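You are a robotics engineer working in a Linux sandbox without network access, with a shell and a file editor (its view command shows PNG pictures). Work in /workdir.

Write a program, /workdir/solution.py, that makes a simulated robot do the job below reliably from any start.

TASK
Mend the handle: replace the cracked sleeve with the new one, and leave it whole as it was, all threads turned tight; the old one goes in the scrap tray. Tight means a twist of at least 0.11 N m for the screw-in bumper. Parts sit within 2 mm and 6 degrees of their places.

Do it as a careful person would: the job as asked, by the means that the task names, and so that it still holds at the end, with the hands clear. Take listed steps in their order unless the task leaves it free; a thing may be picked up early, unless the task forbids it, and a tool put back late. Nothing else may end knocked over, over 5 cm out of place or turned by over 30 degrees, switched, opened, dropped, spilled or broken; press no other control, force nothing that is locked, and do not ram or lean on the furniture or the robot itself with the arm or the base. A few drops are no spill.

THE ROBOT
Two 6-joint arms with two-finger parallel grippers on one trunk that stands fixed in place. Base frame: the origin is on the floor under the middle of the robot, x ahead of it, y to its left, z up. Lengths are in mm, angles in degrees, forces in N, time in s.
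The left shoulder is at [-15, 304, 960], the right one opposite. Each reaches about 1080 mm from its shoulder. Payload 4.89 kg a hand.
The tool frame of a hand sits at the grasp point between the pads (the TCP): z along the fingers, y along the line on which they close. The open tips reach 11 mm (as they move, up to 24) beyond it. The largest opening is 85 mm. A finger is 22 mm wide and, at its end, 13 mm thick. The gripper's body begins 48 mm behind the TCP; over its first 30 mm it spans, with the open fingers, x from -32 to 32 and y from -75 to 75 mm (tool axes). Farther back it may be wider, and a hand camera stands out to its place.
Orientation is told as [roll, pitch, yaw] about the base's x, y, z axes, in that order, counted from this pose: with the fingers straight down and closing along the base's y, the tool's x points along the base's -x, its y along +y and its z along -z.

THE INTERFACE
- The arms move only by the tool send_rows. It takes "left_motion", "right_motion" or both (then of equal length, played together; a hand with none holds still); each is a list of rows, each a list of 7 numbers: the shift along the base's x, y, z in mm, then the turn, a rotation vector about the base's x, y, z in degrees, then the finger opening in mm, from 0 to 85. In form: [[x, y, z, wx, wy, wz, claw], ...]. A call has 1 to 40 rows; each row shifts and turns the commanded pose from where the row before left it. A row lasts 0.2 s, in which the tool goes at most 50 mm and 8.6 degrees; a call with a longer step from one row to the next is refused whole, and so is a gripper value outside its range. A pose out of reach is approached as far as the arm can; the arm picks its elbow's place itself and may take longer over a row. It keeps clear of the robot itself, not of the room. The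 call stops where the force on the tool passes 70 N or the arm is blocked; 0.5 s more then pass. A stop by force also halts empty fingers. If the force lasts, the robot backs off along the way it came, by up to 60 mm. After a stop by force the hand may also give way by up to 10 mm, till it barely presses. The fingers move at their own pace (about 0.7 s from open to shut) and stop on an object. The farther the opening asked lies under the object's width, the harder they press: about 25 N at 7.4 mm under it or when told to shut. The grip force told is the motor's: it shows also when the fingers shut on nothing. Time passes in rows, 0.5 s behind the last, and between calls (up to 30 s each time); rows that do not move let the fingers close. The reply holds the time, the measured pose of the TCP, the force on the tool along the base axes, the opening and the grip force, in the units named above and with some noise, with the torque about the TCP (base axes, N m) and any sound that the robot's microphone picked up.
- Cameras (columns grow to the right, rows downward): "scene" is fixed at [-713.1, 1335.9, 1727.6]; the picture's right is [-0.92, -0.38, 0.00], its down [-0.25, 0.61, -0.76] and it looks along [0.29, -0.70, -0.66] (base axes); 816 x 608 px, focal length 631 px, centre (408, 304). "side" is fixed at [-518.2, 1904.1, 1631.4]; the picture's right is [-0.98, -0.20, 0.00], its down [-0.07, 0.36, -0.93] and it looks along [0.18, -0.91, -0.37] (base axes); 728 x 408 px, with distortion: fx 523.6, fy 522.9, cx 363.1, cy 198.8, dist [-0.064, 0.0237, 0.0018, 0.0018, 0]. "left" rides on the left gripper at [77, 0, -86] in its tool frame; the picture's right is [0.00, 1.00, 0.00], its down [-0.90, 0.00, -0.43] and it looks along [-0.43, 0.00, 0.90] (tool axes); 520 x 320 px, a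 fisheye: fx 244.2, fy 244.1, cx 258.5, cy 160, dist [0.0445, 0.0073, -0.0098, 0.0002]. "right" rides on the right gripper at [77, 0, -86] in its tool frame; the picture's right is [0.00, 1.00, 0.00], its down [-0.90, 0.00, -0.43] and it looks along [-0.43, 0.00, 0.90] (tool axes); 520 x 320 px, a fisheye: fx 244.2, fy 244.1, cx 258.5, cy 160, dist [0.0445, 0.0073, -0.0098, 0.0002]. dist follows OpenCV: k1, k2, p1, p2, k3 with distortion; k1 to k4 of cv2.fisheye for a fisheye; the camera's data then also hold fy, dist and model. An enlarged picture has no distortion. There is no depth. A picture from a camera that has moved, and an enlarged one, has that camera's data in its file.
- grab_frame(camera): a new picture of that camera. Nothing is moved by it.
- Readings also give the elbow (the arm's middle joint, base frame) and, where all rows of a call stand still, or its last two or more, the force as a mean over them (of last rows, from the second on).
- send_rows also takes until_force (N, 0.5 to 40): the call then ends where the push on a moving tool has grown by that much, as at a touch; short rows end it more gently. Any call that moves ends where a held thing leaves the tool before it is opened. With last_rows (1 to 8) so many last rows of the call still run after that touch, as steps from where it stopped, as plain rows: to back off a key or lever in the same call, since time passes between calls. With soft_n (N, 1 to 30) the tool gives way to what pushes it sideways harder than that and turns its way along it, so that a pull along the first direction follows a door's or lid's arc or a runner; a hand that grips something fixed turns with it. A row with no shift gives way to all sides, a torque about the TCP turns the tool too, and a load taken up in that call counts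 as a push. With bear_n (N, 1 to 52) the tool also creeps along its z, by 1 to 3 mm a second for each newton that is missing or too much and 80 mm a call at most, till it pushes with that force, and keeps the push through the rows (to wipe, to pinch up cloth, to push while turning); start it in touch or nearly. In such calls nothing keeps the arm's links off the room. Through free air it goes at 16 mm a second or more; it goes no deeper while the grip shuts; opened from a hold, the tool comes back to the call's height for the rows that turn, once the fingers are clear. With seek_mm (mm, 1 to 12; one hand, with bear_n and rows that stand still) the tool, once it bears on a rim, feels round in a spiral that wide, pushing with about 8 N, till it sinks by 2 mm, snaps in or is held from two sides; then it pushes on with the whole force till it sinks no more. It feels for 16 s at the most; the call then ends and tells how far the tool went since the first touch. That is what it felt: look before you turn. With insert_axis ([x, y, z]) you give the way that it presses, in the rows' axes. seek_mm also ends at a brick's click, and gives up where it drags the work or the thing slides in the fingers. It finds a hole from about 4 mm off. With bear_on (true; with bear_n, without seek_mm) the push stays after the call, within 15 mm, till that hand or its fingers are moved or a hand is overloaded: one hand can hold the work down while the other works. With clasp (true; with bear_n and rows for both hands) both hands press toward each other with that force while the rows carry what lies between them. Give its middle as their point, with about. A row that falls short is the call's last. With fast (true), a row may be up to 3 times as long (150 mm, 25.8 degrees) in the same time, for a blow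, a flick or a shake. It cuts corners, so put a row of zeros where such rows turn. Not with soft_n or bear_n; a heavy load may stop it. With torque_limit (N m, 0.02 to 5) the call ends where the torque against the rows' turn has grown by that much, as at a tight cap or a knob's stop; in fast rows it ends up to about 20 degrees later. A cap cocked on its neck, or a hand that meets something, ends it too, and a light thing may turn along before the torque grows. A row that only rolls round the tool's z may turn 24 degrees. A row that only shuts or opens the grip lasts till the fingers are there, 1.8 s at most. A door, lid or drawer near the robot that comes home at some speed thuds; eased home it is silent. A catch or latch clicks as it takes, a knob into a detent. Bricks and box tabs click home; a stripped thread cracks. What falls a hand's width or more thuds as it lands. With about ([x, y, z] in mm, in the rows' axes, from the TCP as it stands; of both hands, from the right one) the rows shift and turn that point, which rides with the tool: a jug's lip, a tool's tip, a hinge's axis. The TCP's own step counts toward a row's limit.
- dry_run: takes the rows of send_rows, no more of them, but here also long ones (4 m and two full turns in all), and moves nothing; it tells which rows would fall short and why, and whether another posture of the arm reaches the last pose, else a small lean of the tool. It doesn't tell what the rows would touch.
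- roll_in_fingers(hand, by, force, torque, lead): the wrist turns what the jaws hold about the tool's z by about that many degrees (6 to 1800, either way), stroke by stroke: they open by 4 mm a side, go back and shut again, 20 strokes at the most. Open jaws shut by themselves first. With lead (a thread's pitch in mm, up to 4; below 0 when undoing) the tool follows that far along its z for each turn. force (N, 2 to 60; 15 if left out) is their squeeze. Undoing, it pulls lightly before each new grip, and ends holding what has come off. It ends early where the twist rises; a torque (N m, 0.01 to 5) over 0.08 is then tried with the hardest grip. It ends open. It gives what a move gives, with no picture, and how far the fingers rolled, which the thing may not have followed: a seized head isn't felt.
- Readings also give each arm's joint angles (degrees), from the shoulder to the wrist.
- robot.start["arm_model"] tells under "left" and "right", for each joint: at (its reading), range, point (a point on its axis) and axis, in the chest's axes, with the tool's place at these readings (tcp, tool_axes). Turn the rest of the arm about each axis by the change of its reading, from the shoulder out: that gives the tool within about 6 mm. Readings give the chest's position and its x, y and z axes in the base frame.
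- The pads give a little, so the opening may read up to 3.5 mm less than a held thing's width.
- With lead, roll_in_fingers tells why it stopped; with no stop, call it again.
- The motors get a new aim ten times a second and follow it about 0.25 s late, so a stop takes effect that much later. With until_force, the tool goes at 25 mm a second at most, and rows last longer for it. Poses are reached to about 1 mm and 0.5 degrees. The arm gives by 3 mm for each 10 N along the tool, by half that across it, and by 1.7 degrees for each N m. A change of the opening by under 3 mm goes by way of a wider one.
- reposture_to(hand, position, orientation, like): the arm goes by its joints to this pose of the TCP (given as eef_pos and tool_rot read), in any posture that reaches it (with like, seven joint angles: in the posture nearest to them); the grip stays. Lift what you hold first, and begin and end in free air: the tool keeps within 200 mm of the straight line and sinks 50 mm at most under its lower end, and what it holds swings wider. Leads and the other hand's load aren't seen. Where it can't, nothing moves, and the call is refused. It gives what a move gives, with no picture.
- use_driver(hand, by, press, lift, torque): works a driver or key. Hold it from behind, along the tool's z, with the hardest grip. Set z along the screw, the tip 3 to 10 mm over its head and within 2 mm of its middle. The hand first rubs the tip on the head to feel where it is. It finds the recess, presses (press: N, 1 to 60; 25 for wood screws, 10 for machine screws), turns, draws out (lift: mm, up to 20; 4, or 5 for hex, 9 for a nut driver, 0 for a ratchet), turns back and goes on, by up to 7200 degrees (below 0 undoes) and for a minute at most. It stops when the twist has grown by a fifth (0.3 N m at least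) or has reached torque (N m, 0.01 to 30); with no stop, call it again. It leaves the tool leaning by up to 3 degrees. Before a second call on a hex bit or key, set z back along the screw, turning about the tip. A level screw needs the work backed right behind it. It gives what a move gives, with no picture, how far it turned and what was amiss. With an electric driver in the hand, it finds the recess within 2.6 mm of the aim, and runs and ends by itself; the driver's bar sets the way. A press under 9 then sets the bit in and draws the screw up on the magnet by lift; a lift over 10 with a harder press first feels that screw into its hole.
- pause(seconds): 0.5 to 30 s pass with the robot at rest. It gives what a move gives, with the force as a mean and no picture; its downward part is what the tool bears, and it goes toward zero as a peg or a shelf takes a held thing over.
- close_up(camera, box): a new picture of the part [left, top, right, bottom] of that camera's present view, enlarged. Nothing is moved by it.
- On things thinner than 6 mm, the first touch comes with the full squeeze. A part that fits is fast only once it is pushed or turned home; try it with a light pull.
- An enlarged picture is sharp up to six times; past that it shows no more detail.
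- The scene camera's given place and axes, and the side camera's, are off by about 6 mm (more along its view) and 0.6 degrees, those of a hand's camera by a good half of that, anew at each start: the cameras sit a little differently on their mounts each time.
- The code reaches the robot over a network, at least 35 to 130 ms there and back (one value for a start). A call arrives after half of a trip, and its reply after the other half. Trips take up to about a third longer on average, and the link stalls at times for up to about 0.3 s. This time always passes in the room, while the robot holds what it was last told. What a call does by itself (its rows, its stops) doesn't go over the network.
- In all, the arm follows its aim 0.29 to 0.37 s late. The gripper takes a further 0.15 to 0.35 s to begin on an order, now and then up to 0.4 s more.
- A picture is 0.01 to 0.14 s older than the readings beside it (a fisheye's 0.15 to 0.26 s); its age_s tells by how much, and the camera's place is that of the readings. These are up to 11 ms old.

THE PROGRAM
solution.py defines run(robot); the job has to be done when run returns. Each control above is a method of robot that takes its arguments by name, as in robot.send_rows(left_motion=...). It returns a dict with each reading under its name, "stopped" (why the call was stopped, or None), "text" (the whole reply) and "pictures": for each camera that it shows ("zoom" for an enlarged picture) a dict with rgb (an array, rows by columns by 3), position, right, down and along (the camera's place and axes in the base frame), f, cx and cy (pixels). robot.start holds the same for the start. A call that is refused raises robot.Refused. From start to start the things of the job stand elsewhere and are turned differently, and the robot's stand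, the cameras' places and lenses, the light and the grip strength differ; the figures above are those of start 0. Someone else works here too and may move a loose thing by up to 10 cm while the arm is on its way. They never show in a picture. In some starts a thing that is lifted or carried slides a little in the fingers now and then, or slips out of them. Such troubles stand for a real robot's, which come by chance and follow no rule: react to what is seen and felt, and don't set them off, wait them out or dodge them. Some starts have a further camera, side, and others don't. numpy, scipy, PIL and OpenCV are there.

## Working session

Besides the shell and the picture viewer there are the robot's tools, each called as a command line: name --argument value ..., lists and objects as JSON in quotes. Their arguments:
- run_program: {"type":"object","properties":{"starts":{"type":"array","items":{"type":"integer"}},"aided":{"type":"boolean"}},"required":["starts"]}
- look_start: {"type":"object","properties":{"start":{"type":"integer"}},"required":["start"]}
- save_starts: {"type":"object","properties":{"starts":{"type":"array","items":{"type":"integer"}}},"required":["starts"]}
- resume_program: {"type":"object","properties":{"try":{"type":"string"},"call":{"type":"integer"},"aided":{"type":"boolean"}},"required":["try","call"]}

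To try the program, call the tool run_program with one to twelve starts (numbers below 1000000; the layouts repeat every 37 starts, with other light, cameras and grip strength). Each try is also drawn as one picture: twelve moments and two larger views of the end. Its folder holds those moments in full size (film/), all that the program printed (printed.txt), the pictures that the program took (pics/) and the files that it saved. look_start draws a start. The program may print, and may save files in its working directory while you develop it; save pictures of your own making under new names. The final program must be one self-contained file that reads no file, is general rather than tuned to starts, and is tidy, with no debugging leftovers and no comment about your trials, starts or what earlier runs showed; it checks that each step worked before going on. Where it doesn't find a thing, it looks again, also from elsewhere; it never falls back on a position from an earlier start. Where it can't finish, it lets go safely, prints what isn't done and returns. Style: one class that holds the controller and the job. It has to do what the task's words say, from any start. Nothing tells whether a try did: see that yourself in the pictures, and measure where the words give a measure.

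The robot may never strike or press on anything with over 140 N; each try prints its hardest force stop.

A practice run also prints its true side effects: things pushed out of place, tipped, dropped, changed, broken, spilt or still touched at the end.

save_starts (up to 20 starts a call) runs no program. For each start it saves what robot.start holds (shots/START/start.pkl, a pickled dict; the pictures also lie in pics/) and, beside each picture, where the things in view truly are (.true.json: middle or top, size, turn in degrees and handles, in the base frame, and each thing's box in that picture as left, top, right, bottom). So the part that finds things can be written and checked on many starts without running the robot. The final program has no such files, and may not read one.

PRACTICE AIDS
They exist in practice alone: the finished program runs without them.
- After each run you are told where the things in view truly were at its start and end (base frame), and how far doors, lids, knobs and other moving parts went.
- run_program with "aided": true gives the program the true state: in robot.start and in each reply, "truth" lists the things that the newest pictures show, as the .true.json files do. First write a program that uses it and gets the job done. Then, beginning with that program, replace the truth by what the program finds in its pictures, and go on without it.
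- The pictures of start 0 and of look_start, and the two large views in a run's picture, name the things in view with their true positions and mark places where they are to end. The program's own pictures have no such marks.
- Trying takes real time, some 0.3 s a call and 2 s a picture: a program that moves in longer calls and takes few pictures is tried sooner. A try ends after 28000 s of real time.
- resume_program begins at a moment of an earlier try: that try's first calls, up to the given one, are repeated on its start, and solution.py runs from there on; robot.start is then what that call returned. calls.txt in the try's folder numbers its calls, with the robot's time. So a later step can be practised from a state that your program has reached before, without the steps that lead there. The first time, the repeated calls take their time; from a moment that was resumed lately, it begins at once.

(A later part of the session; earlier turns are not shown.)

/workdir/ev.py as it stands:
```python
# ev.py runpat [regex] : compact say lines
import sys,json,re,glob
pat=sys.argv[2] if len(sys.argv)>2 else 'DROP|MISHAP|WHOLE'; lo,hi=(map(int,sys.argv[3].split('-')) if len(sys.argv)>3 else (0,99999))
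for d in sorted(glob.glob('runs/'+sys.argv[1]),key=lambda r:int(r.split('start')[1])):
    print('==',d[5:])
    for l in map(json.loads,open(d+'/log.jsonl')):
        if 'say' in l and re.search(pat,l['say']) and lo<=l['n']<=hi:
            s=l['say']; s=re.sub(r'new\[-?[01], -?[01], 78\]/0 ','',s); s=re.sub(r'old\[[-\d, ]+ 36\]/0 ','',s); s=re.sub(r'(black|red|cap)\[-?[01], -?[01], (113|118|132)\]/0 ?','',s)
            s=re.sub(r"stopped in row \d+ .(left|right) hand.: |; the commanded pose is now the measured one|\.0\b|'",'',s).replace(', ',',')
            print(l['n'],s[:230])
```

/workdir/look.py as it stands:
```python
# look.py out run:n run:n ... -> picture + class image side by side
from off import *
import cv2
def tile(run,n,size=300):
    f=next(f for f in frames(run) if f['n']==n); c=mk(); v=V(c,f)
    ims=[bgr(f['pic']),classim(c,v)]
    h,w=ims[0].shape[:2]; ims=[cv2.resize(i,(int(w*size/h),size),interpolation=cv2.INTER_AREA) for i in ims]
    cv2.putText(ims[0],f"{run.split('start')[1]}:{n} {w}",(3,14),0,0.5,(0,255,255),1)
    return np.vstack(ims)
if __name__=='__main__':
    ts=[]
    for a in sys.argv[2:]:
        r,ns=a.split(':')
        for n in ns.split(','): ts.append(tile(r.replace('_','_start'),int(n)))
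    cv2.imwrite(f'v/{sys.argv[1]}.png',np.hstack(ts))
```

run_program --starts '[17,22,24,25,26,28,29,30,31,32,33,34]' --aided true

```text
start 17: the program ran to its end; ended at 442 s after 199 calls; force stops 0; side effects: none; picture: runs/021_start17/film.png
truly, at the start (base frame, mm): sleeve middle [682.0, 290.0, 772.0], turned -110.0 degrees; cream butt cap middle [808.0, 370.0, 872.0], turned -45.0 degrees; screw-in bumper middle [808.0, 370.0, 875.0], turned -45.0 degrees; cracked sleeve middle [808.0, 370.0, 818.0], turned -45.0 degrees; scrap tray top [867.0, 221.0, 744.0], turned 13.0 degrees; nickel joint pin middle [547.0, 447.0, 788.0], turned -45.0 degrees; cream joint collar middle [433.0, 562.0, 766.0], turned -45.0 degrees; black joint ring middle [471.0, 523.0, 760.0], turned -45.0 degrees; brass joint ring middle [509.0, 485.0, 760.0], turned -45.0 degrees; purple stitch ring middle [394.0, 600.0, 761.0], turned -45.0 degrees; joint parts board middle [490.0, 504.0, 755.0], turned -45.0 degrees; red joint protector middle [585.0, 409.0, 774.0], turned -45.0 degrees
truly, at the end (base frame, mm): sleeve middle [808.0, 370.0, 818.0], turned -110.0 degrees; black stitch ring middle [808.0, 370.0, 853.0], turned -44.0 degrees; red trim ring middle [808.0, 370.0, 858.0], turned -44.0 degrees; cream butt cap middle [808.0, 370.0, 872.0], turned -44.0 degrees; screw-in bumper middle [808.0, 370.0, 875.0], turned 176.0 degrees; cracked sleeve middle [867.0, 219.0, 776.0], turned -40.0 degrees; scrap tray top [867.0, 221.0, 744.0], turned 13.0 degrees; scrap tray middle [867.0, 221.0, 754.0], turned 13.0 degrees; handle leaflet middle [1020.0, 429.0, 873.0], turned -42.0 degrees; red joint protector middle [585.0, 409.0, 774.0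], turned -45.0 degrees; nickel joint pin middle [547.0, 447.0, 788.0], turned -45.0 degrees; brass joint ring middle [509.0, 485.0, 760.0], turned -45.0 degrees
The handle is mended and the cracked sleeve is in the tray.

start 22: the program ran to its end; ended at 462 s after 191 calls; force stops 0; side effects: none; picture: runs/021_start22/film.png
truly, at the start (base frame, mm): sleeve middle [877.0, 151.0, 772.0], turned 97.0 degrees; cream butt cap middle [844.0, 334.0, 872.0], turned -45.0 degrees; screw-in bumper middle [844.0, 334.0, 875.0], turned -45.0 degrees; cracked sleeve middle [844.0, 334.0, 818.0], turned -45.0 degrees; scrap tray top [964.0, 257.0, 744.0], turned -45.0 degrees; nickel joint pin middle [583.0, 412.0, 788.0], turned -45.0 degrees; black joint ring middle [506.0, 488.0, 760.0], turned -45.0 degrees; brass joint ring middle [544.0, 450.0, 760.0], turned -45.0 degrees; cream joint collar middle [468.0, 526.0, 766.0], turned -45.0 degrees; red joint protector middle [621.0, 373.0, 774.0], turned -45.0 degrees; joint parts board middle [525.0, 469.0, 755.0], turned -45.0 degrees; purple stitch ring middle [430.0, 564.0, 761.0], turned -45.0 degrees
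truly, at the end (base frame, mm): sleeve middle [844.0, 334.0, 818.0], turned 100.0 degrees; black stitch ring middle [844.0, 335.0, 853.0], turned -43.0 degrees; red trim ring middle [844.0, 335.0, 858.0], turned -43.0 degrees; cream butt cap middle [844.0, 335.0, 872.0], turned -43.0 degrees; screw-in bumper middle [844.0, 334.0, 875.0], turned 171.0 degrees; cracked sleeve middle [965.0, 255.0, 776.0], turned -44.0 degrees; scrap tray top [964.0, 257.0, 744.0], turned -45.0 degrees; scrap tray middle [964.0, 257.0, 754.0], turned -45.0 degrees; red joint protector middle [621.0, 373.0, 774.0], turned -45.0 degrees; nickel joint pin middle [583.0, 412.0, 788.0], turned -45.0 degrees; handle leaflet middle [1102.0, 451.0, 873.0], turned -45.0 degrees; brass joint ring middle [544.0, 450.0, 760.0], turned -45.0 degrees
The handle is mended and the cracked sleeve is in the tray.

start 24: the program ran to its end; ended at 558 s after 254 calls; force stops 0; side effects: none; picture: runs/021_start24/film.png
truly, at the start (base frame, mm): sleeve middle [891.0, 325.0, 772.0], turned -128.0 degrees; black stitch ring middle [773.0, 334.0, 853.0], turned -45.0 degrees; cream butt cap middle [773.0, 334.0, 872.0], turned -45.0 degrees; screw-in bumper middle [773.0, 334.0, 875.0], turned -45.0 degrees; cracked sleeve middle [773.0, 334.0, 818.0], turned -45.0 degrees; scrap tray top [680.0, 269.0, 744.0], turned -16.0 degrees; nickel joint pin middle [512.0, 412.0, 788.0], turned -45.0 degrees; black joint ring middle [436.0, 488.0, 760.0], turned -45.0 degrees; brass joint ring middle [474.0, 450.0, 760.0], turned -45.0 degrees; cream joint collar middle [397.0, 526.0, 766.0], turned -45.0 degrees; red joint protector middle [550.0, 373.0, 774.0], turned -45.0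 degrees; joint parts board middle [455.0, 469.0, 755.0], turned -45.0 degrees; purple stitch ring middle [359.0, 564.0, 761.0], turned -45.0 degrees; blue chalk box middle [296.0, 663.0, 751.0], turned -37.0 degrees; green tip tin middle [363.0, 730.0, 748.0], turned -51.0 degrees
truly, at the end (base frame, mm): sleeve middle [773.0, 334.0, 818.0], turned -129.0 degrees; black stitch ring middle [773.0, 334.0, 853.0], turned -43.0 degrees; red trim ring middle [773.0, 334.0, 858.0], turned -43.0 degrees; cream butt cap middle [773.0, 334.0, 872.0], turned -42.0 degrees; screw-in bumper middle [773.0, 334.0, 875.0], turned 180.0 degrees; cracked sleeve middle [681.0, 269.0, 776.0], turned -43.0 degrees; scrap tray top [680.0, 269.0, 744.0], turned -16.0 degrees; scrap tray middle [680.0, 269.0, 754.0], turned -16.0 degrees; red joint protector middle [550.0, 373.0, 774.0], turned -45.0 degrees; nickel joint pin middle [512.0, 412.0, 788.0], turned -45.0 degrees; brass joint ring middle [474.0, 450.0, 760.0], turned -45.0 degrees; joint parts board middle [455.0, 469.0, 755.0], turned -45.0 degrees; black joint ring middle [436.0, 488.0, 760.0], turned -45.0 degrees; handle leaflet middle [1041.0, 468.0, 873.0], turned -45.0 degrees; cream joint collar middle [397.0, 526.0, 766.0], turned -45.0 degrees
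Looking again, as the fingers didn't close on the new sleeve.
The handle is mended and the cracked sleeve is in the tray.

start 25: the program ran to its end; ended at 477 s after 203 calls; force stops 0; side effects: none; picture: runs/021_start25/film.png
truly, at the start (base frame, mm): sleeve middle [872.0, -7.0, 772.0], turned -109.0 degrees; cream butt cap middle [844.0, 264.0, 872.0], turned -45.0 degrees; screw-in bumper middle [844.0, 264.0, 875.0], turned -45.0 degrees; cracked sleeve middle [844.0, 264.0, 818.0], turned -45.0 degrees; scrap tray top [850.0, 123.0, 744.0], turned -133.0 degrees; nickel joint pin middle [583.0, 341.0, 788.0], turned -45.0 degrees; red joint protector middle [621.0, 303.0, 774.0], turned -45.0 degrees; brass joint ring middle [544.0, 379.0, 760.0], turned -45.0 degrees; black joint ring middle [506.0, 417.0, 760.0], turned -45.0 degrees; cream joint collar middle [468.0, 455.0, 766.0], turned -45.0 degrees
truly, at the end (base frame, mm): sleeve middle [844.0, 264.0, 818.0], turned -110.0 degrees; black stitch ring middle [844.0, 264.0, 853.0], turned -45.0 degrees; red trim ring middle [844.0, 264.0, 858.0], turned -45.0 degrees; cream butt cap middle [844.0, 264.0, 872.0], turned -45.0 degrees; screw-in bumper middle [844.0, 264.0, 875.0], turned 161.0 degrees; cracked sleeve middle [848.0, 122.0, 776.0], turned -45.0 degrees; scrap tray top [850.0, 123.0, 744.0], turned -133.0 degrees; scrap tray middle [850.0, 123.0, 754.0], turned -133.0 degrees; red joint protector middle [621.0, 303.0, 774.0], turned -45.0 degrees; nickel joint pin middle [583.0, 341.0, 788.0], turned -45.0 degrees; handle leaflet middle [1122.0, 392.0, 873.0], turned -43.0 degrees; brass joint ring middle [544.0, 379.0, 760.0], turned -45.0 degrees
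The handle is mended and the cracked sleeve is in the tray.

start 26: the program ran to its end; ended at 1757 s after 784 calls; force stops 0; side effects: none; picture: runs/021_start26/film.png
truly, at the start (base frame, mm): sleeve middle [863.0, 124.0, 772.0], turned 65.0 degrees; black stitch ring middle [773.0, 334.0, 853.0], turned -45.0 degrees; cream butt cap middle [773.0, 334.0, 872.0], turned -45.0 degrees; screw-in bumper middle [773.0, 334.0, 875.0], turned -45.0 degrees; cracked sleeve middle [773.0, 334.0, 818.0], turned -45.0 degrees; scrap tray top [701.0, 251.0, 744.0], turned 114.0 degrees; nickel joint pin middle [512.0, 412.0, 788.0], turned -45.0 degrees; brass joint ring middle [474.0, 450.0, 760.0], turned -45.0 degrees; black joint ring middle [436.0, 488.0, 760.0], turned -45.0 degrees; red joint protector middle [550.0, 373.0, 774.0], turned -45.0 degrees; cream joint collar middle [397.0, 526.0, 766.0], turned -45.0 degrees; joint parts board middle [455.0, 469.0, 755.0], turned -45.0 degrees; purple stitch ring middle [359.0, 564.0, 761.0], turned -45.0 degrees
truly, at the end (base frame, mm): sleeve middle [773.0, 334.0, 818.0], turned 65.0 degrees; black stitch ring middle [773.0, 334.0, 853.0], turned 122.0 degrees; red trim ring middle [702.0, 329.0, 742.0], turned 53.0 degrees; cream butt cap middle [897.0, 190.0, 755.0], turned -128.0 degrees; screw-in bumper middle [900.0, 188.0, 755.0], turned -128.0 degrees; cracked sleeve middle [702.0, 250.0, 776.0], turned -43.0 degrees; scrap tray top [701.0, 251.0, 744.0], turned 114.0 degrees; scrap tray middle [701.0, 251.0, 754.0], turned 114.0 degrees; red joint protector middle [550.0, 373.0, 774.0], turned -45.0 degrees; nickel joint pin middle [512.0, 412.0, 788.0], turned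 -45.0 degrees; handle leaflet middle [1002.0, 415.0, 873.0], turned -46.0 degrees; brass joint ring middle [474.0, 450.0, 760.0], turned -45.0 degrees; joint parts board middle [455.0, 469.0, 755.0], turned -45.0 degrees; black joint ring middle [436.0, 488.0, 760.0], turned -45.0 degrees; cream joint collar middle [397.0, 526.0, 766.0], turned -45.0 degrees
Looking again, as stopped in row 11 (left hand): the held thing left the tool; the commanded pose is now the measured one.
Looking again, as the stitch ring is not to be seen.
Looking again, as the stitch ring is not to be seen.
Looking again, as the stitch ring is not to be seen.
Looking again, as the stitch ring isn't where it was.
Looking again, as the stitch ring isn't where it was.
Looking again, as the stitch ring isn't where it was.
Looking again, as the stitch ring isn't where it was.
Looking again, as the stitch ring isn't where it was.
Looking again, as the stitch ring isn't where it was.
Looking again, as the stitch ring is not to be seen.
Looking again, as the stitch ring is not to be seen.
Looking again, as the stitch ring is not to be seen.
Giving up, as the trim ring lies out of reach. Not done: the trim ring isn't fitted; the butt cap isn't fitted; the bumper isn't fitted; the bumper isn't tightened.

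start 28: the program ran to its end; ended at 462 s after 195 calls; force stops 0; side effects: none; picture: runs/021_start28/film.png
truly, at the start (base frame, mm): sleeve middle [962.0, 294.0, 772.0], turned -148.0 degrees; cream butt cap middle [844.0, 264.0, 872.0], turned -45.0 degrees; screw-in bumper middle [844.0, 264.0, 875.0], turned -45.0 degrees; cracked sleeve middle [844.0, 264.0, 818.0], turned -45.0 degrees; scrap tray top [934.0, 131.0, 744.0], turned -45.0 degrees; nickel joint pin middle [583.0, 341.0, 788.0], turned -45.0 degrees; cream joint collar middle [468.0, 455.0, 766.0], turned -45.0 degrees; black joint ring middle [506.0, 417.0, 760.0], turned -45.0 degrees; brass joint ring middle [544.0, 379.0, 760.0], turned -45.0 degrees; purple stitch ring middle [430.0, 494.0, 761.0], turned -45.0 degrees; joint parts board middle [525.0, 398.0, 755.0], turned -45.0 degrees; red joint protector middle [621.0, 303.0, 774.0], turned -45.0 degrees; pin joint leaflet middle [807.0, 701.0, 873.0], turned -45.0 degrees; green tip tin middle [433.0, 660.0, 748.0], turned -51.0 degrees; blue chalk box middle [366.0, 593.0, 751.0], turned -37.0 degrees
truly, at the end (base frame, mm): sleeve middle [844.0, 264.0, 818.0], turned -149.0 degrees; black stitch ring middle [844.0, 264.0, 853.0], turned -45.0 degrees; red trim ring middle [844.0, 264.0, 858.0], turned -45.0 degrees; cream butt cap middle [844.0, 264.0, 872.0], turned -45.0 degrees; screw-in bumper middle [844.0, 264.0, 875.0], turned 166.0 degrees; cracked sleeve middle [933.0, 129.0, 776.0], turned -45.0 degrees; scrap tray top [934.0, 131.0, 744.0], turned -45.0 degrees; scrap tray middle [934.0, 131.0, 754.0], turned -45.0 degrees; red joint protector middle [621.0, 303.0, 774.0], turned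 -45.0 degrees; nickel joint pin middle [583.0, 341.0, 788.0], turned -45.0 degrees; handle leaflet middle [1112.0, 384.0, 873.0], turned -46.0 degrees; brass joint ring middle [544.0, 379.0, 760.0], turned -45.0 degrees
The handle is mended and the cracked sleeve is in the tray.

start 29: the program ran to its end; ended at 478 s after 205 calls; force stops 0; side effects: none; picture: runs/021_start29/film.png
truly, at the start (base frame, mm): sleeve middle [852.0, 155.0, 772.0], turned 67.0 degrees; cream butt cap middle [808.0, 370.0, 872.0], turned -45.0 degrees; screw-in bumper middle [808.0, 370.0, 875.0], turned -45.0 degrees; cracked sleeve middle [808.0, 370.0, 818.0], turned -45.0 degrees; scrap tray top [724.0, 250.0, 744.0], turned -115.0 degrees; nickel joint pin middle [547.0, 447.0, 788.0], turned -45.0 degrees; red joint protector middle [585.0, 409.0, 774.0], turned -45.0 degrees; brass joint ring middle [509.0, 485.0, 760.0], turned -45.0 degrees; black joint ring middle [471.0, 523.0, 760.0], turned -45.0 degrees; joint parts board middle [490.0, 504.0, 755.0], turned -45.0 degrees; cream joint collar middle [433.0, 561.0, 766.0], turned -45.0 degrees; purple stitch ring middle [395.0, 600.0, 761.0], turned -45.0 degrees
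truly, at the end (base frame, mm): sleeve middle [808.0, 370.0, 818.0], turned 72.0 degrees; black stitch ring middle [808.0, 370.0, 853.0], turned -39.0 degrees; red trim ring middle [808.0, 370.0, 858.0], turned -41.0 degrees; cream butt cap middle [808.0, 370.0, 872.0], turned -40.0 degrees; screw-in bumper middle [808.0, 370.0, 875.0], turned 173.0 degrees; cracked sleeve middle [722.0, 247.0, 776.0], turned -44.0 degrees; scrap tray top [724.0, 250.0, 744.0], turned -115.0 degrees; scrap tray middle [724.0, 250.0, 754.0], turned -115.0 degrees; red joint protector middle [585.0, 409.0, 774.0], turned -45.0 degrees; nickel joint pin middle [547.0, 447.0, 788.0], turned -45.0 degrees; handle leaflet middle [1067.0, 484.0, 873.0], turned -47.0 degrees; brass joint ring middle [509.0, 485.0, 760.0], turned -45.0 degrees
Looking again, as something lies where the load was to go.
The handle is mended and the cracked sleeve is in the tray.

start 30: the program ran to its end; ended at 448 s after 196 calls; force stops 0; side effects: none; picture: runs/021_start30/film.png
truly, at the start (base frame, mm): sleeve middle [893.0, 121.0, 772.0], turned 28.0 degrees; cream butt cap middle [844.0, 264.0, 872.0], turned -45.0 degrees; screw-in bumper middle [844.0, 264.0, 875.0], turned -45.0 degrees; cracked sleeve middle [844.0, 264.0, 818.0], turned -45.0 degrees; scrap tray top [964.0, 186.0, 744.0], turned -45.0 degrees; nickel joint pin middle [583.0, 341.0, 788.0], turned -45.0 degrees; brass joint ring middle [544.0, 379.0, 760.0], turned -45.0 degrees; red joint protector middle [621.0, 303.0, 774.0], turned -45.0 degrees; black joint ring middle [506.0, 417.0, 760.0], turned -45.0 degrees; cream joint collar middle [468.0, 455.0, 766.0], turned -45.0 degrees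; joint parts board middle [525.0, 398.0, 755.0], turned -45.0 degrees; purple stitch ring middle [430.0, 494.0, 761.0], turned -45.0 degrees
truly, at the end (base frame, mm): sleeve middle [844.0, 264.0, 818.0], turned 28.0 degrees; black stitch ring middle [843.0, 264.0, 853.0], turned -46.0 degrees; red trim ring middle [843.0, 264.0, 858.0], turned -46.0 degrees; cream butt cap middle [843.0, 264.0, 872.0], turned -46.0 degrees; screw-in bumper middle [844.0, 264.0, 875.0], turned 171.0 degrees; cracked sleeve middle [964.0, 184.0, 776.0], turned -46.0 degrees; scrap tray top [964.0, 186.0, 744.0], turned -45.0 degrees; scrap tray middle [964.0, 186.0, 754.0], turned -45.0 degrees; red joint protector middle [621.0, 303.0, 774.0], turned -45.0 degrees; nickel joint pin middle [583.0, 341.0, 788.0], turned -45.0 degrees; handle leaflet middle [1116.0, 393.0, 873.0], turned -42.0 degrees; brass joint ring middle [544.0, 379.0, 760.0], turned -45.0 degrees
The handle is mended and the cracked sleeve is in the tray.

start 31: the program ran to its end; ended at 463 s after 198 calls; force stops 0; side effects: none; picture: runs/021_start31/film.png
truly, at the start (base frame, mm): sleeve middle [780.0, -235.0, 772.0], turned 5.0 degrees; black stitch ring middle [733.0, -360.0, 853.0], turned -90.0 degrees; cream butt cap middle [733.0, -360.0, 872.0], turned -90.0 degrees; screw-in bumper middle [733.0, -360.0, 875.0], turned -90.0 degrees; cracked sleeve middle [733.0, -360.0, 818.0], turned -90.0 degrees; scrap tray top [718.0, -511.0, 744.0], turned -179.0 degrees; nickel joint pin middle [603.0, -121.0, 788.0], turned -90.0 degrees; cream joint collar middle [603.0, 41.0, 766.0], turned -90.0 degrees; black joint ring middle [603.0, -13.0, 760.0], turned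 -90.0 degrees; brass joint ring middle [603.0, -67.0, 760.0], turned -90.0 degrees; purple stitch ring middle [603.0, 95.0, 761.0], turned -90.0 degrees; joint parts board middle [603.0, -40.0, 755.0], turned -90.0 degrees; red joint protector middle [603.0, -175.0, 774.0], turned -90.0 degrees
truly, at the end (base frame, mm): sleeve middle [733.0, -360.0, 818.0], turned 6.0 degrees; black stitch ring middle [733.0, -360.0, 853.0], turned -88.0 degrees; red trim ring middle [733.0, -360.0, 858.0], turned -88.0 degrees; cream butt cap middle [733.0, -360.0, 872.0], turned -85.0 degrees; screw-in bumper middle [733.0, -360.0, 875.0], turned 135.0 degrees; cracked sleeve middle [717.0, -512.0, 776.0], turned -14.0 degrees; scrap tray top [718.0, -511.0, 744.0], turned -179.0 degrees; scrap tray middle [718.0, -511.0, 754.0], turned -179.0 degrees; red joint protector middle [603.0, -175.0, 774.0], turned -90.0 degrees; nickel joint pin middle [603.0, -121.0, 788.0], turned -90.0 degrees; handle leaflet middle [1012.0, -467.0, 873.0], turned -90.0 degrees; cream joint collar middle [603.0, 41.0, 766.0], turned -90.0 degrees; black joint ring middle [603.0, -13.0, 760.0], turned -90.0 degrees; brass joint ring middle [603.0, -67.0, 760.0], turned -90.0 degrees; purple stitch ring middle [603.0, 95.0, 761.0], turned -90.0 degrees; joint parts board middle [603.0, -40.0, 755.0], turned -90.0 degrees
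The handle is mended and the cracked sleeve is in the tray.

start 32: the program ran to its end; ended at 448 s after 195 calls; force stops 0; side effects: none; picture: runs/021_start32/film.png
truly, at the start (base frame, mm): sleeve middle [564.0, -427.0, 772.0], turned 147.0 degrees; cream butt cap middle [683.0, -360.0, 872.0], turned -90.0 degrees; screw-in bumper middle [683.0, -360.0, 875.0], turned -90.0 degrees; cracked sleeve middle [683.0, -360.0, 818.0], turned -90.0 degrees; scrap tray top [676.0, -479.0, 744.0], turned -180.0 degrees; nickel joint pin middle [553.0, -121.0, 788.0], turned -90.0 degrees; red joint protector middle [553.0, -175.0, 774.0], turned -90.0 degrees; brass joint ring middle [553.0, -67.0, 760.0], turned -90.0 degrees; black joint ring middle [553.0, -13.0, 760.0], turned -90.0 degrees; cream joint collar middle [553.0, 41.0, 766.0], turned -90.0 degrees; joint parts board middle [553.0, -40.0, 755.0], turned -90.0 degrees; purple stitch ring middle [553.0, 95.0, 761.0], turned -90.0 degrees
truly, at the end (base frame, mm): sleeve middle [683.0, -360.0, 818.0], turned 146.0 degrees; black stitch ring middle [683.0, -361.0, 853.0], turned -90.0 degrees; red trim ring middle [683.0, -361.0, 858.0], turned -90.0 degrees; cream butt cap middle [683.0, -361.0, 872.0], turned -90.0 degrees; screw-in bumper middle [683.0, -360.0, 875.0], turned 129.0 degrees; cracked sleeve middle [677.0, -479.0, 776.0], turned -89.0 degrees; scrap tray top [676.0, -479.0, 744.0], turned -180.0 degrees; scrap tray middle [676.0, -479.0, 754.0], turned -180.0 degrees; red joint protector middle [553.0, -175.0, 774.0], turned -90.0 degrees; nickel joint pin middle [553.0, -121.0, 788.0], turned -90.0 degrees; brass joint ring middle [553.0, -67.0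, 760.0], turned -90.0 degrees; black joint ring middle [553.0, -13.0, 760.0], turned -90.0 degrees; cream joint collar middle [553.0, 41.0, 766.0], turned -90.0 degrees; joint parts board middle [553.0, -40.0, 755.0], turned -90.0 degrees; handle leaflet middle [987.0, -464.0, 873.0], turned -86.0 degrees; purple stitch ring middle [553.0, 95.0, 761.0], turned -90.0 degrees
The handle is mended and the cracked sleeve is in the tray.

start 33: the program ran to its end; ended at 456 s after 193 calls; force stops 0; side effects: none; picture: runs/021_start33/film.png
truly, at the start (base frame, mm): sleeve middle [701.0, 190.0, 772.0], turned 46.0 degrees; black stitch ring middle [844.0, 264.0, 853.0], turned -45.0 degrees; cream butt cap middle [844.0, 264.0, 872.0], turned -45.0 degrees; screw-in bumper middle [844.0, 264.0, 875.0], turned -45.0 degrees; cracked sleeve middle [844.0, 264.0, 818.0], turned -45.0 degrees; scrap tray top [964.0, 186.0, 744.0], turned -45.0 degrees; cream joint collar middle [468.0, 455.0, 766.0], turned -45.0 degrees; nickel joint pin middle [583.0, 341.0, 788.0], turned -45.0 degrees; black joint ring middle [506.0, 417.0, 760.0], turned -45.0 degrees; purple stitch ring middle [430.0, 494.0, 761.0], turned -45.0 degrees; brass joint ring middle [544.0, 379.0, 760.0], turned -45.0 degrees; joint parts board middle [525.0, 398.0, 755.0], turned -45.0 degrees; red joint protector middle [621.0, 303.0, 774.0], turned -45.0 degrees; blue chalk box middle [366.0, 593.0, 751.0], turned -37.0 degrees
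truly, at the end (base frame, mm): sleeve middle [843.0, 264.0, 818.0], turned 45.0 degrees; black stitch ring middle [844.0, 264.0, 853.0], turned -45.0 degrees; red trim ring middle [844.0, 264.0, 858.0], turned -45.0 degrees; cream butt cap middle [844.0, 264.0, 872.0], turned -45.0 degrees; screw-in bumper middle [844.0, 264.0, 875.0], turned 175.0 degrees; cracked sleeve middle [965.0, 185.0, 776.0], turned -45.0 degrees; scrap tray top [964.0, 186.0, 744.0], turned -45.0 degrees; scrap tray middle [964.0, 186.0, 754.0], turned -45.0 degrees; red joint protector middle [621.0, 303.0, 774.0], turned -45.0 degrees; nickel joint pin middle [583.0, 341.0, 788.0], turned -45.0 degrees; brass joint ring middle [544.0, 379.0, 760.0], turned -45.0 degrees; handle leaflet middle [1137.0, 405.0, 873.0], turned -42.0 degrees
The handle is mended and the cracked sleeve is in the tray.

start 34: the program ran to its end; ended at 459 s after 188 calls; force stops 0; side effects: none; picture: runs/021_start34/film.png
truly, at the start (base frame, mm): sleeve middle [830.0, 401.0, 772.0], turned 173.0 degrees; black stitch ring middle [737.0, 370.0, 853.0], turned -45.0 degrees; cream butt cap middle [737.0, 370.0, 872.0], turned -45.0 degrees; screw-in bumper middle [737.0, 370.0, 875.0], turned -45.0 degrees; cracked sleeve middle [737.0, 370.0, 818.0], turned -45.0 degrees; scrap tray top [728.0, 210.0, 744.0], turned 12.0 degrees; nickel joint pin middle [477.0, 447.0, 788.0], turned -45.0 degrees; red joint protector middle [515.0, 409.0, 774.0], turned -45.0 degrees; brass joint ring middle [438.0, 485.0, 760.0], turned -45.0 degrees; black joint ring middle [400.0, 523.0, 760.0], turned -45.0 degrees; joint parts board middle [419.0, 504.0, 755.0], turned -45.0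 degrees; cream joint collar middle [362.0, 562.0, 766.0], turned -45.0 degrees; purple stitch ring middle [324.0, 600.0, 761.0], turned -45.0 degrees
truly, at the end (base frame, mm): sleeve middle [738.0, 370.0, 818.0], turned 172.0 degrees; black stitch ring middle [738.0, 370.0, 853.0], turned -44.0 degrees; red trim ring middle [738.0, 370.0, 858.0], turned -44.0 degrees; cream butt cap middle [738.0, 370.0, 872.0], turned -44.0 degrees; screw-in bumper middle [737.0, 370.0, 875.0], turned 170.0 degrees; cracked sleeve middle [729.0, 212.0, 776.0], turned -44.0 degrees; scrap tray top [728.0, 210.0, 744.0], turned 12.0 degrees; scrap tray middle [728.0, 210.0, 754.0], turned 12.0 degrees; red joint protector middle [515.0, 409.0, 774.0], turned -45.0 degrees; nickel joint pin middle [477.0, 447.0, 788.0], turned -45.0 degrees; handle leaflet middle [1008.0, 503.0, 873.0], turned -44.0 degrees; brass joint ring middle [438.0, 485.0, 760.0], turned -45.0 degrees
The handle is mended and the cracked sleeve is in the tray.
```

```bash
cd /workdir; python ev.py '021_start2[49]' 'MISHAP|spot|hover|leaflet'; python ev.py 021_start26 'MISHAP|examine|hover|guess' 0-330 | cut -c1-200
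```

```text
== 021_start24
2 leaflet [190,-110,0] 0.38 0.68 25013.2
10 leaflet [189,-110,0] 0.38 0.66 26163.24
73 spot [91.41] [2317.71]
109 hover (new,) 0.92 1642.27 [0.75,0,0] [34.17,0]
117 MISHAP lift the fingers didnt close on the new sleeve tcp [78,-89,51] 22.5 new[141,-56,32]/0 black[-19,-140,3]/0 red[-19,-140,8]/0 cap[-19,-140,22]/0 bumper[-18,-139,26]/0
137 hover (new,) 0.85 1624.2 [1.25,0.75,0] [4.17,0]
167 hover (black,red,cap,bumper) 0.82 1358.74 [0.75,-0.5,0] [4.17,0]
== 021_start29
2 leaflet [170,-110,0] -1.88 0.65 31353.51
10 leaflet [168,-110,0] -2.25 0.7 30037.03
73 spot [136.44] [2249.94]
73 MISHAP set_down something lies where the load was to go tcp [-20,-140,76] 30.9 new[-120,-182,32]/0 old[0,2,78]/0 black[-21,-141,54]/0 red[-21,-141,59]/0 cap[-21,-141,74]/0 bumper[-20,-140,76]/0
77 spot [19.38] [2251.88]
110 hover (new,) 0.97 1620.28 [0.25,0.25,0] [6.69,-0]
130 hover (black,red,cap,bumper) 0.78 1353.24 [0,-1,0] [6.69,-0]
== 021_start26
16 guess new [-88.24,-212.27,32] [0,0] 0.94 2013.13
20 examine new (new,) [-86.47,-213.33,32] [0,0] 0.88 3856.62 [(1258,1,90),(3379,1,0)]
74 MISHAP set_down the held thing left the tool tcp [-21,-141,84] 21.9 new[-84,-213,32]/0 old[0,0,78]/0 black[-19,-146,3]/0 red[-19,-155,8]/0 cap[-12,-189,15]/90 bumper[-12,-194,15]/95
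82 guess cap [-14.12,-192.05,15.5] [141,90] 0.89 1097.04
86 examine cap (cap,bumper) [-11.65,-188.87,15.5] [142.5,90] 0.82 2569.57 [(1251,1,180),(1541,1,90),(2101,2,90)]
86 guess cap [-56.71,119,15.5] [4.5,90] -0.32 814.3
86 guess cap [-57.41,121.59,15.5] [12,90] -0.32 819.96
86 guess cap [-56.35,120.99,15.5] [7.5,90] -0.33 825.61
86 guess red [-14.34,-156.54,2] [0,0] 0.6 1261.04
90 examine red (black,red) [-18.94,-154.77,5] [0,0] 0.56 1320.98 [(369,1,90),(455,1,0),(733,2,0)]
107 guess old [-108.95,-10.17,36] [0,0] 0.18 1029.19
107 guess old [-78.14,-302.25,32] [0,0] 0 0
107 guess old [-76.97,-267.61,15.5] [126,90] -0.35 378.88
107 guess old [-76.49,-269.02,15.5] [129,90] -0.39 344.95
109 guess old [-110.23,-8.89,36] [0,0] 0.57 1792.59
113 examine old (old,) [-109.88,-9.95,36] [0,0] 0.72 3904.12 [(826,1,90),(2815,1,0)]
113 guess old [-0.71,-27.79,15.5] [138,90] 0.05 769.06
113 guess old [0.35,-27.17,15.5] [138,90] 0.04 723.82
113 guess old [1.06,-42.97,15.5] [42,90] -0.41 1085.73
116 hover (new,) 0.96 1623.42 [1.25,2.5,0] [3.76,0]
134 guess old [-111.54,-10.88,36] [0,0] 0.12 1017.88
136 guess old [-108.82,-8.18,36] [0,0] 0.55 1798.25
140 examine old (old,) [-109.53,-8.18,36] [0,0] 0.75 3915.43 [(930,1,90),(2952,1,0)]
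140 guess old [0.84,-7.17,62] [0,0] 0.26 853.88
140 guess old [1.19,-7.04,62] [0,0] 0.35 599.42
140 guess old [1.19,-33.67,45.5] [132,90] -0.16 2030.1
143 hover (black,red) 0.69 622.82 [-0.25,-1.25,0] [-26.24,0]
187 guess old [-108.24,-10.41,36] [0,0] 0.19 1057.46
187 guess red [-54.94,46.18,2] [0,0] 0.35 514.59
191 examine red (red,) [-54.23,46.18,2] [0,0] 0.78 737.39 [(204,2,0),(305,1,90),(571,1,0)]
191 guess black [-14.83,-205.2,15.5] [144,90] 0.65 260.12
195 examine black (black,) [-15.89,-205.55,15.5] [36,90] 0.36 522.51 [(112,1,0),(187,1,90)]
195 guess black [125.99,104.53,15.5] [-10.5,90] 0.42 294.05
199 examine black (black,) [191.4,102.76,15.5] [144,90] 0.98 348.34 [(30,1,0),(340,1,90)]
199 guess black [119.67,4.06,15.5] [42,90] 0.2 520.25
199 guess black [-220.49,-210.86,15.5] [37.5,90] -0.01 277.09
201 guess old [-110.23,-8.18,36] [0,0] 0.55 1792.59
205 examine old (old,) [-109.88,-9.24,36] [0,0] 0.74 3913.17 [(841,1,90),(2915,1,0)]
205 guess black [-22.12,-181.71,15.5] [18,90] 0.47 537.21
209 examine black (black,) [-17.53,-206.1,15.5] [51,90] 0.31 574.53 [(110,1,0),(177,1,90)]
209 guess black [24.93,80.62,3] [0,0] 0.33 237.5
213 examine black (black,) [15.74,45.26,15.5] [103.5,90] 0.75 90.48 [(0,1,0),(67,1,90)]
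213 guess black [-160.26,123,15.5] [70.5,90] -0.09 316.67
213 guess black [-163.8,119.49,15.5] [72,90] -0.28 237.5
215 guess black [24.89,122.29,15.5] [135,90] 0.81 231.85
219 examine black (black,) [62.72,120.53,15.5] [-6,90] -0.79 619.77 [(-574,1,0),(-492,1,90)]
219 guess black [54.59,121.1,15.5] [132,90] 0.76 226.19
223 examine black (black,) [110.09,119.33,15.5] [105,90] -0.57 547.39 [(-610,1,0),(-313,1,90)]
223 guess black [47.51,121.34,15.5] [138,90] 0.83 203.58
227 examine black (black,) [49.99,120.28,15.5] [94.5,90] -0.65 723.82 [(-601,1,0),(-473,1,90)]
227 guess black [-211.89,-223.47,3] [0,0] -0.13 520.25
229 guess black [-42.08,112.88,15.5] [-36,90] 0.42 130.06
233 examine black (black,) [-58.7,124.55,15.5] [13.5,90] -0.72 194.53 [(-324,1,0),(-140,1,90)]
233 guess black [-43.49,114.05,15.5] [-15,90] 0.35 135.72
237 examine black (black,) [-58.7,122.89,15.5] [12,90] -0.7 196.79 [(-321,1,0),(-138,1,90)]
237 guess black [-44.91,116.64,15.5] [-6,90] 0.29 147.03
237 guess black [-182.59,125.83,3] [0,0] 0.02 514.59
239 guess black [-233.79,69.45,15.5] [48,90] 0.97 571.14
243 examine black (black,) [-277.63,56.73,15.5] [105,90] 0.71 1183 [(680,1,0),(842,1,90)]
243 guess black [-238.63,87.2,15.5] [18,90] 0.98 559.83
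247 examine black (black,) [-272.21,113.72,3] [0,0] 0.79 1176.21 [(796,1,90),(925,1,0)]
247 guess black [-235.8,73.34,15.5] [25.5,90] 0.98 554.18
251 examine black (black,) [-276.46,109.76,15.5] [184.5,90] 0.79 1169.43 [(673,1,0),(928,1,90)]
251 guess black [-213.79,-189.07,15.5] [58.5,90] 0.45 214.88
255 examine black (black,) [-199.65,-220.18,15.5] [78,90] -0.78 312.15 [(-578,1,0),(-243,1,90)]
255 MISHAP take_stock the stitch ring is not to be seen tcp [-231,-164,98] 85.1 black[1,44,31]/180 red[-53,46,2]/0 cap[-14,-190,15]/90 bumper[-13,-194,15]/95
259 guess old [-108.6,-10.53,36] [0,0] 0.18 1017.88
259 guess cap [-16.6,-191.45,15.5] [142.5,90] 0.87 1102.7
263 examine cap (cap,bumper) [-14.83,-191.1,15.5] [141,90] 0.84 2587.67 [(1513,1,180),(1767,1,90),(2177,2,90)]
263 guess cap [-1.3,117.7,15.5] [-9,90] -0.4 814.3
263 guess cap [-7.31,117.1,15.5] [-6,90] -0.39 848.23
263 guess cap [-3.78,117.56,15.5] [177,90] -0.42 836.92
263 guess red [-53.17,45.83,2] [0,0] 0.35 508.94
267 examine red (red,) [-54.59,46.54,2] [0,0] 0.76 981.68 [(217,2,0),(346,1,90),(749,1,0)]
267 guess black [47.4,113.21,15.5] [141,90] 0.12 367.57
267 guess black [-0.24,119.93,15.5] [120,90] 0.02 463.7
267 guess black [1.17,117.34,15.5] [144,90] 0.01 378.88
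267 guess black [2.59,116.17,15.5] [142.5,90] -0.01 390.19
269 guess old [-110.7,-9.13,36] [0,0] 0.52 1820.87
273 examine old (old,) [-109.64,-9.49,36] [0,0] 0.82 3895.07 [(1078,1,90),(3181,1,0)]
273 guess old [2.1,-27.77,15.5] [135,90] 0.23 780.37
273 guess old [0.33,-2.22,62] [0,0] 0.19 712.51
273 guess old [0.33,-34.26,45.5] [136.5,90] -0.17 2171.47
273 guess black [-226.63,103,15.5] [133.5,90] 0.51 475.01
277 examine black (black,) [-270.82,135.17,15.5] [16.5,90] 0.79 1176.21 [(770,1,0),(925,1,90)]
277 guess black [-48.73,114.51,15.5] [139.5,90] 0.05 548.52
277 guess black [-35.29,114.29,15.5] [138,90] 0.04 525.9
277 guess black [-48.73,113.34,15.5] [135,90] 0.03 531.56
279 guess black [26.83,123.93,15.5] [129,90] 0.8 231.85
283 examine black (black,) [26.83,136.66,15.5] [162,90] -0.64 762.28 [(-734,1,0),(-487,1,90)]
283 guess black [28.95,123.46,15.5] [135,90] 0.83 220.54
287 examine black (black,) [33.9,134.07,15.5] [100.5,90] -0.75 755.49 [(-829,1,0),(-563,1,90)]
287 guess black [36.02,122.98,15.5] [130.5,90] 0.8 214.88
291 examine black (black,) [17.28,135.35,15.5] [93,90] -0.74 737.39 [(-788,1,0),(-544,1,90)]
291 guess black [-208.95,-221.24,3] [0,0] -0.06 497.63
293 guess black [-44.91,112.64,15.5] [-6,90] 0.51 175.3
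297 examine black (black,) [-68.95,121.12,15.5] [159,90] -0.86 174.17 [(-269,1,0),(-150,1,90)]
297 guess black [-45.97,114.65,15.5] [-4.5,90] 0.42 192.27
301 examine black (black,) [-65.06,124.55,15.5] [-18,90] -0.77 180.96 [(-337,1,0),(-138,1,90)]
301 guess black [-43.49,113.83,15.5] [-13.5,90] 0.47 163.99
305 examine black (black,) [-150.97,116.66,3] [0,0] -0.78 128.93 [(-148,1,90),(-100,1,0)]
305 guess black [-184.6,124.55,3] [0,0] -0.01 508.94
307 guess black [-238.03,70.2,15.5] [39,90] 0.98 559.83
311 examine black (black,) [-273.03,101.67,3] [0,0] 0.78 1076.69 [(340,1,90),(838,1,0)]
311 guess black [-235.8,95.69,15.5] [43.5,90] 0.95 571.14
315 examine black (black,) [-271.15,123.26,3] [0,0] 0.82 1112.88 [(322,1,90),(909,1,0)]
315 guess black [-239.33,52.88,15.5] [39,90] 0.97 548.52
319 examine black (black,) [-272.57,86.11,3] [0,0] 0.82 1074.42 [(320,1,90),(876,1,0)]
319 guess black [-235.8,-29,15.5] [42,90] 0.91 548.52
323 examine black (black,) [-266.2,6.36,15.5] [91.5,90] 0.62 852.75 [(406,1,0),(528,1,90)]
323 MISHAP take_stock the stitch ring is not to be seen tcp [-258,-9,98] 85.1 black[1,44,31]/180 red[-53,46,2]/0 cap[-14,-190,15]/90 bumper[-13,-194,15]/95
327 guess old [-109.3,-10.53,36] [0,0] 0.21 1057.46
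327 guess cap [-16.6,-191.45,15.5] [144,90] 0.88 1108.35
```

```bash
cd /workdir && python look.py a 021_29:73 021_24:73 021_26:88,90,143,211 && python look.py b 021_26:187,201,215 && python showlog.py 021_start26 . kr 143-183 | grep -v "grab\|clos" | cut -c1-200
```

```text
  # 143 hover ('black', 'red') 0.69 622.82 [-0.25, -1.25, 0.0] [-26.24, 0.0]
144 lift [2,0,0,0,0,0,0,47] t326 p 869.7,211.9,820.8 y-26 F 1.7,0.5,-0.1 T0.01 g47.2/0 |k 862,217,743 |r 869,211,748
145 lift [20,-0.92,-1.62,-53.34,0,0,0,47] until_force=8 t331 p 865.4,210.3,765 y-26 F 0.6,-0.2,0.6 T0.01 g47.2/0.1 |k 862,217,743 |r 869,211,748
146 lift [3,0.82,-0.12,-2.66,-0,-0,-0,47] t332 p 867.2,209.9,762.9 y-26 F 0.2,0.3,-0.1 T-0.01 g47.2/0.1 |k 862,217,743 |r 869,211,748
147 lift [2,0,0,0,0,0,0,22] t335 p 867.8,208.7,763.6 y-26 F 0.9,0,0.9 T0 g31/26.2 |k 860,213,743 |r 869,209,748 t1
148 lift [9,0.29,0.37,19.91,0,0,0,22] until_force=15 t337 p 866.6,209.6,782.2 y-26 F -0.2,0.1,0.8 T-0.02 g31/26.1 |k 859,214,762 |r 868,210,767 t1
149 lift [5,0.46,0.09,25.28,-0,-0,-0,22] t339 p 868.6,209.2,808.3 y-26 F 0,-0.7,-0.6 T-0.02 g31/26.2 |k 860,214,787 |r 869,210,792 t1
  # 149 ERR load black [-9.6, -0.42, -2.68] tilt 0
150 put_on [11,-95.69,124.17,116.42,-0,0,-0,22] t342 p 772.5,335.2,924.4 y-26 F 0,-0.5,0.5 T-0.05 g30.4/26.1 |k 766,339,902 t1 |r 775,334,912 t1
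  # 150 ERR load black [-7.27, -0.45, -3.78] tilt 1
151 put_on [3,0.02,-0.4,-9.94,-0,0,0,22] t344 p 773.7,333.7,913.5 y-26 F -0.3,-0.3,1.2 T-0.02 g30.4/26.5 |k 766,338,892 t1 |r 775,333,902 t1
152 put_on [3,-0.34,0.05,0.33,-0,0,-0,22] t345 p 773.7,333.7,913.4 y-26 F -0.7,0.3,-0.7 T0.02 g30.4/26 |k 766,338,892 t1 |r 775,333,902 t1
153 put_on [3,-0.34,0.05,0.36,0,0,-0,22] t346 p 772.6,332.8,913.9 y-26 F 0.4,-0.3,0.1 T0 g30.4/25.5 |k 765,338,893 t1 |r 774,334,903 t1
154 put_on [3,-0.01,0.32,0.21,0,0,-0,22] t348 p 773.6,334.8,913.6 y-26 F 0.3,0.3,-0.5 T0.04 g30.4/25.5 |k 765,339,893 t1 |r 774,335,903 t1
155 put_on [3,-0.31,-0.28,0.3,-0,0,-0,22] t349 p 772,334.5,914.6 y-26 F 0.3,0,-0.7 T-0.01 g30.4/25.4 |k 764,338,893 t1 |r 773,334,903 t1
156 put_on [17,0.17,-0.19,-45,0,0,0,22] until_force=6 t351 p 770.9,334.7,902.8 y-26 F -0.5,0.4,1 T0.01 g30.4/25.7 STOP  7 : the force on the tool ;  |k 763,338,881 t1 |r 772,334,891 t1
  # 156 put on black 29.2
157 put_on [5,0,0,0,0,0,0,22] bear_n=10 seek_mm=4 insert_axis=[0, 0, -1] t368 p 770.9,332.5,902.4 y-27 F 0.7,2.5,7.8 T-0.02 g30.4/25.8 ['the left tool went since the first touch: [-0.1, -0.6, -0.1]'] 
158 put_on [13,0,0,-32.8,-0.18,0.09,-0,22] until_force=8 t370 p 770.6,333.3,901.2 y-26 F -0.8,0.3,0.6 T-0.01 g30.4/25.8 STOP  4 : the force on the tool ;  |k 763,337,880 t9 |r 772,333,890 t1
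  # 158 sought [-1.98, -0.57, 27.6]
  # 158 ERR load black [-8.18, 0.19, -2.6] tilt 9
159 put_on [4,0,0,13.4,-0.27,0.13,0.26,22] t371 p 771.5,332.3,915 y-26 F -0.1,-0.2,-0.1 T-0.02 g30.4/25.9 |k 763,336,893 t9 |r 772,331,903 t1
160 put_on [3,1.71,0.87,-0.12,0,-0,0,22] t373 p 771,333.9,915.8 y-26 F -0.4,-1.1,0.5 T-0.02 g30.4/25.3 |k 763,337,893 t9 |r 772,332,903 t1
161 put_on [3,0.47,-0.01,-0.36,0,0,-0,22] t374 p 773.8,331.9,914.9 y-26 F 0.4,0,-0.9 T0.01 g30.4/25.9 |k 764,337,893 t9 |r 773,332,903 t1
162 put_on [3,-0.37,0.59,-0.09,0,0,-0,22] t376 p 772.2,332.9,913 y-26 F 0.5,-0.8,-0.6 T-0.01 g30.4/25.4 |k 764,337,892 t9 |r 773,332,902 t1
163 put_on [3,0.11,0.29,0.48,0,0,-0,22] t377 p 771.3,333.4,915 y-26 F -0.8,0.2,-0.1 T0 g30.4/25.8 |k 763,338,892 t9 |r 773,333,902 t1
164 put_on [3,0.38,0.14,-0.12,0,0,-0,22] t378 p 772.6,334.8,914.1 y-26 F 0.4,0.1,0 T0.04 g30.4/25.8 |k 764,338,892 t9 |r 773,334,902 t1
165 put_on [17,-0.01,-0.28,-44.85,0,-0,-0,22] until_force=6 t380 p 772.4,333.9,902.2 y-26 F 0,0.1,1.6 T0 g30.4/25.5 STOP  7 : the force on the tool ;  |k 765,338,880 t9 |r 774,333,890
  # 165 put on black 28.6
166 put_on [5,0,0,0,0,0,0,22] bear_n=10 seek_mm=4 insert_axis=[0, 0, -1] t398 p 766.7,334.4,901.2 y-28 F -1.8,-0.1,9.4 T0.02 g30.4/25.3 ['the left tool went since the first touch: [-5.3, 0.8, -0.4]'] 
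167 put_on [13,0,0,-31.6,0.26,-0.14,0,22] until_force=8 t399 p 768.7,336.1,899.5 y-28 F 0.1,0.2,0.1 T0.01 g30.4/26 STOP  3 : the force on the tool ;  |k 761,338,878 t19 |r 770,334,888 t1
  # 167 sought [-3.88, 2.23, 25.9]
  # 167 ERR load black [-7.38, 1.82, -2.92] tilt 19
168 put_on [4,0,0,15.1,0.22,-0.23,1.76,22] t401 p 769.4,335,915.5 y-26 F 0.7,0.8,-0.3 T0.02 g30.4/25.4 |k 761,339,895 t19 |r 770,335,904 t1
169 put_on [3,-0.21,0.33,-0.27,0,-0,0,22] t402 p 768.2,335.5,915.2 y-26 F 0.4,-1.7,-0.6 T0.05 g30.4/25.9 |k 760,340,895 t19 |r 769,335,904 t1
170 put_on [18,0.15,0.18,-45.18,-0,-0,0,22] until_force=6 t404 p 768,336,898.8 y-26 F 0.2,0.1,0.1 T0 g30.4/26.1 STOP  9 : the force on the tool ;  |k 760,340,878 t19 |r 769,335,887 t1
  # 170 put on black 25.2
171 put_on [5,0,0,0,0,0,0,22] bear_n=10 seek_mm=4 insert_axis=[0, 0, -1] t422 p 762.4,333.4,898.5 y-29 F 6.3,3.4,5.2 T-0.02 g30.4/26 ['the left tool went since the first touch: [-6.3, -1.6, -1.3]'] |k
172 put_on [12,0,0,-28.9,-0.44,0.24,0,22] until_force=8 t423 p 762,333.8,898.2 y-29 F 2.5,2.6,1.1 T0.02 g30.4/26.3 STOP  3 : the force on the tool ;  |k 753,339,876 t24 |r 762,334,885 t1
  # 172 sought [-6.7, -2.3, 24.6]
  # 172 ERR load black [-10.12, -0.13, -3.6] tilt 24
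173 put_on [4,0,0,16.4,-0.18,0.09,2.66,22] t425 p 758.6,332.2,914.9 y-26 F -0.5,-0.2,-0.3 T-0.03 g30.4/25.5 |k 750,336,893 t24 |r 759,331,902 t1
174 put_on [3,1.02,0.48,-0.09,-0,0,-0,22] t426 p 758.7,333.1,914.4 y-26 F 0.5,0.3,-0.7 T0 g30.4/25.8 |k 751,337,893 t24 |r 760,332,902 t1
175 put_on [3,0.99,0.21,0.06,-0,0,-0,22] t428 p 760.4,334.4,914.3 y-26 F -0.7,-0.5,0.7 T-0.01 g30.4/25.8 |k 752,338,892 t24 |r 761,333,901 t1
176 put_on [3,0.48,-0.18,0.09,-0,0,-0,22] t429 p 762.6,332.6,912.9 y-26 F 0.5,0.9,0.4 T0 g30.4/26.1 |k 754,337,892 t24 |r 763,333,901 t1
177 put_on [3,-0.18,0.36,0.51,0,0,-0,22] t430 p 762,334.1,913.8 y-26 F 0,-1.1,0.3 T-0.01 g30.4/25.8 |k 754,338,893 t24 |r 763,334,902 t1
178 put_on [17,0,-0.09,-44.76,-0,0,-0,22] until_force=6 t433 p 761.5,334.2,896.4 y-26 F 0.2,-0.8,0.9 T0 g30.4/25.6 STOP  9 : the force on the tool ;  |k 754,338,876 t24 |r 763,334,886 t1
  # 178 put on black 22.8
179 put_on [5,0,0,0,0,0,0,22] bear_n=10 seek_mm=4 insert_axis=[0, 0, -1] t444 p 751.2,336.6,872.1 y-25 F -1,-0.1,1.7 T0.05 g30.4/25.4 STOP  5 : it sank and bears again, or is held from two sides;  ['t
180 put_on [3,0,0,-2.5,-2.17,1.02,-0,22] until_force=8 t446 p 752.4,335.1,872 y-25 F -1.6,1.2,7.5 T0.02 g30.4/25.4 |k 745,340,851 t28 |r 752,337,865 t51
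  # 180 sought [-9.6, 1.3, -1.6]
  # 180 ERR load black [-9.91, -1.19, -1.76] tilt 28
181 put_on [2,0,0,0,0,0,0,47] t448 p 752.4,335,872.2 y-25 F 0,-0.2,0.1 T0.01 g47.6/0.1 |k 742,366,771 t180 |r 702,329,742
182 put_on [6,0,0,49.5,0,0,0,47] t450 p 752.1,336.3,920.9 y-25 F 0.4,0,0.6 T-0.02 g47.6/0.2 |k 742,366,771 t180 |r 702,329,742
183 inspect_handle [2,0,0,0,0,0,0,85] t451 p 752.1,336.3,920.8 y-25 F -0.5,-0.1,-0.6 T0.03 g85.1/0 |k 742,366,771 t180 |r 702,329,742
```

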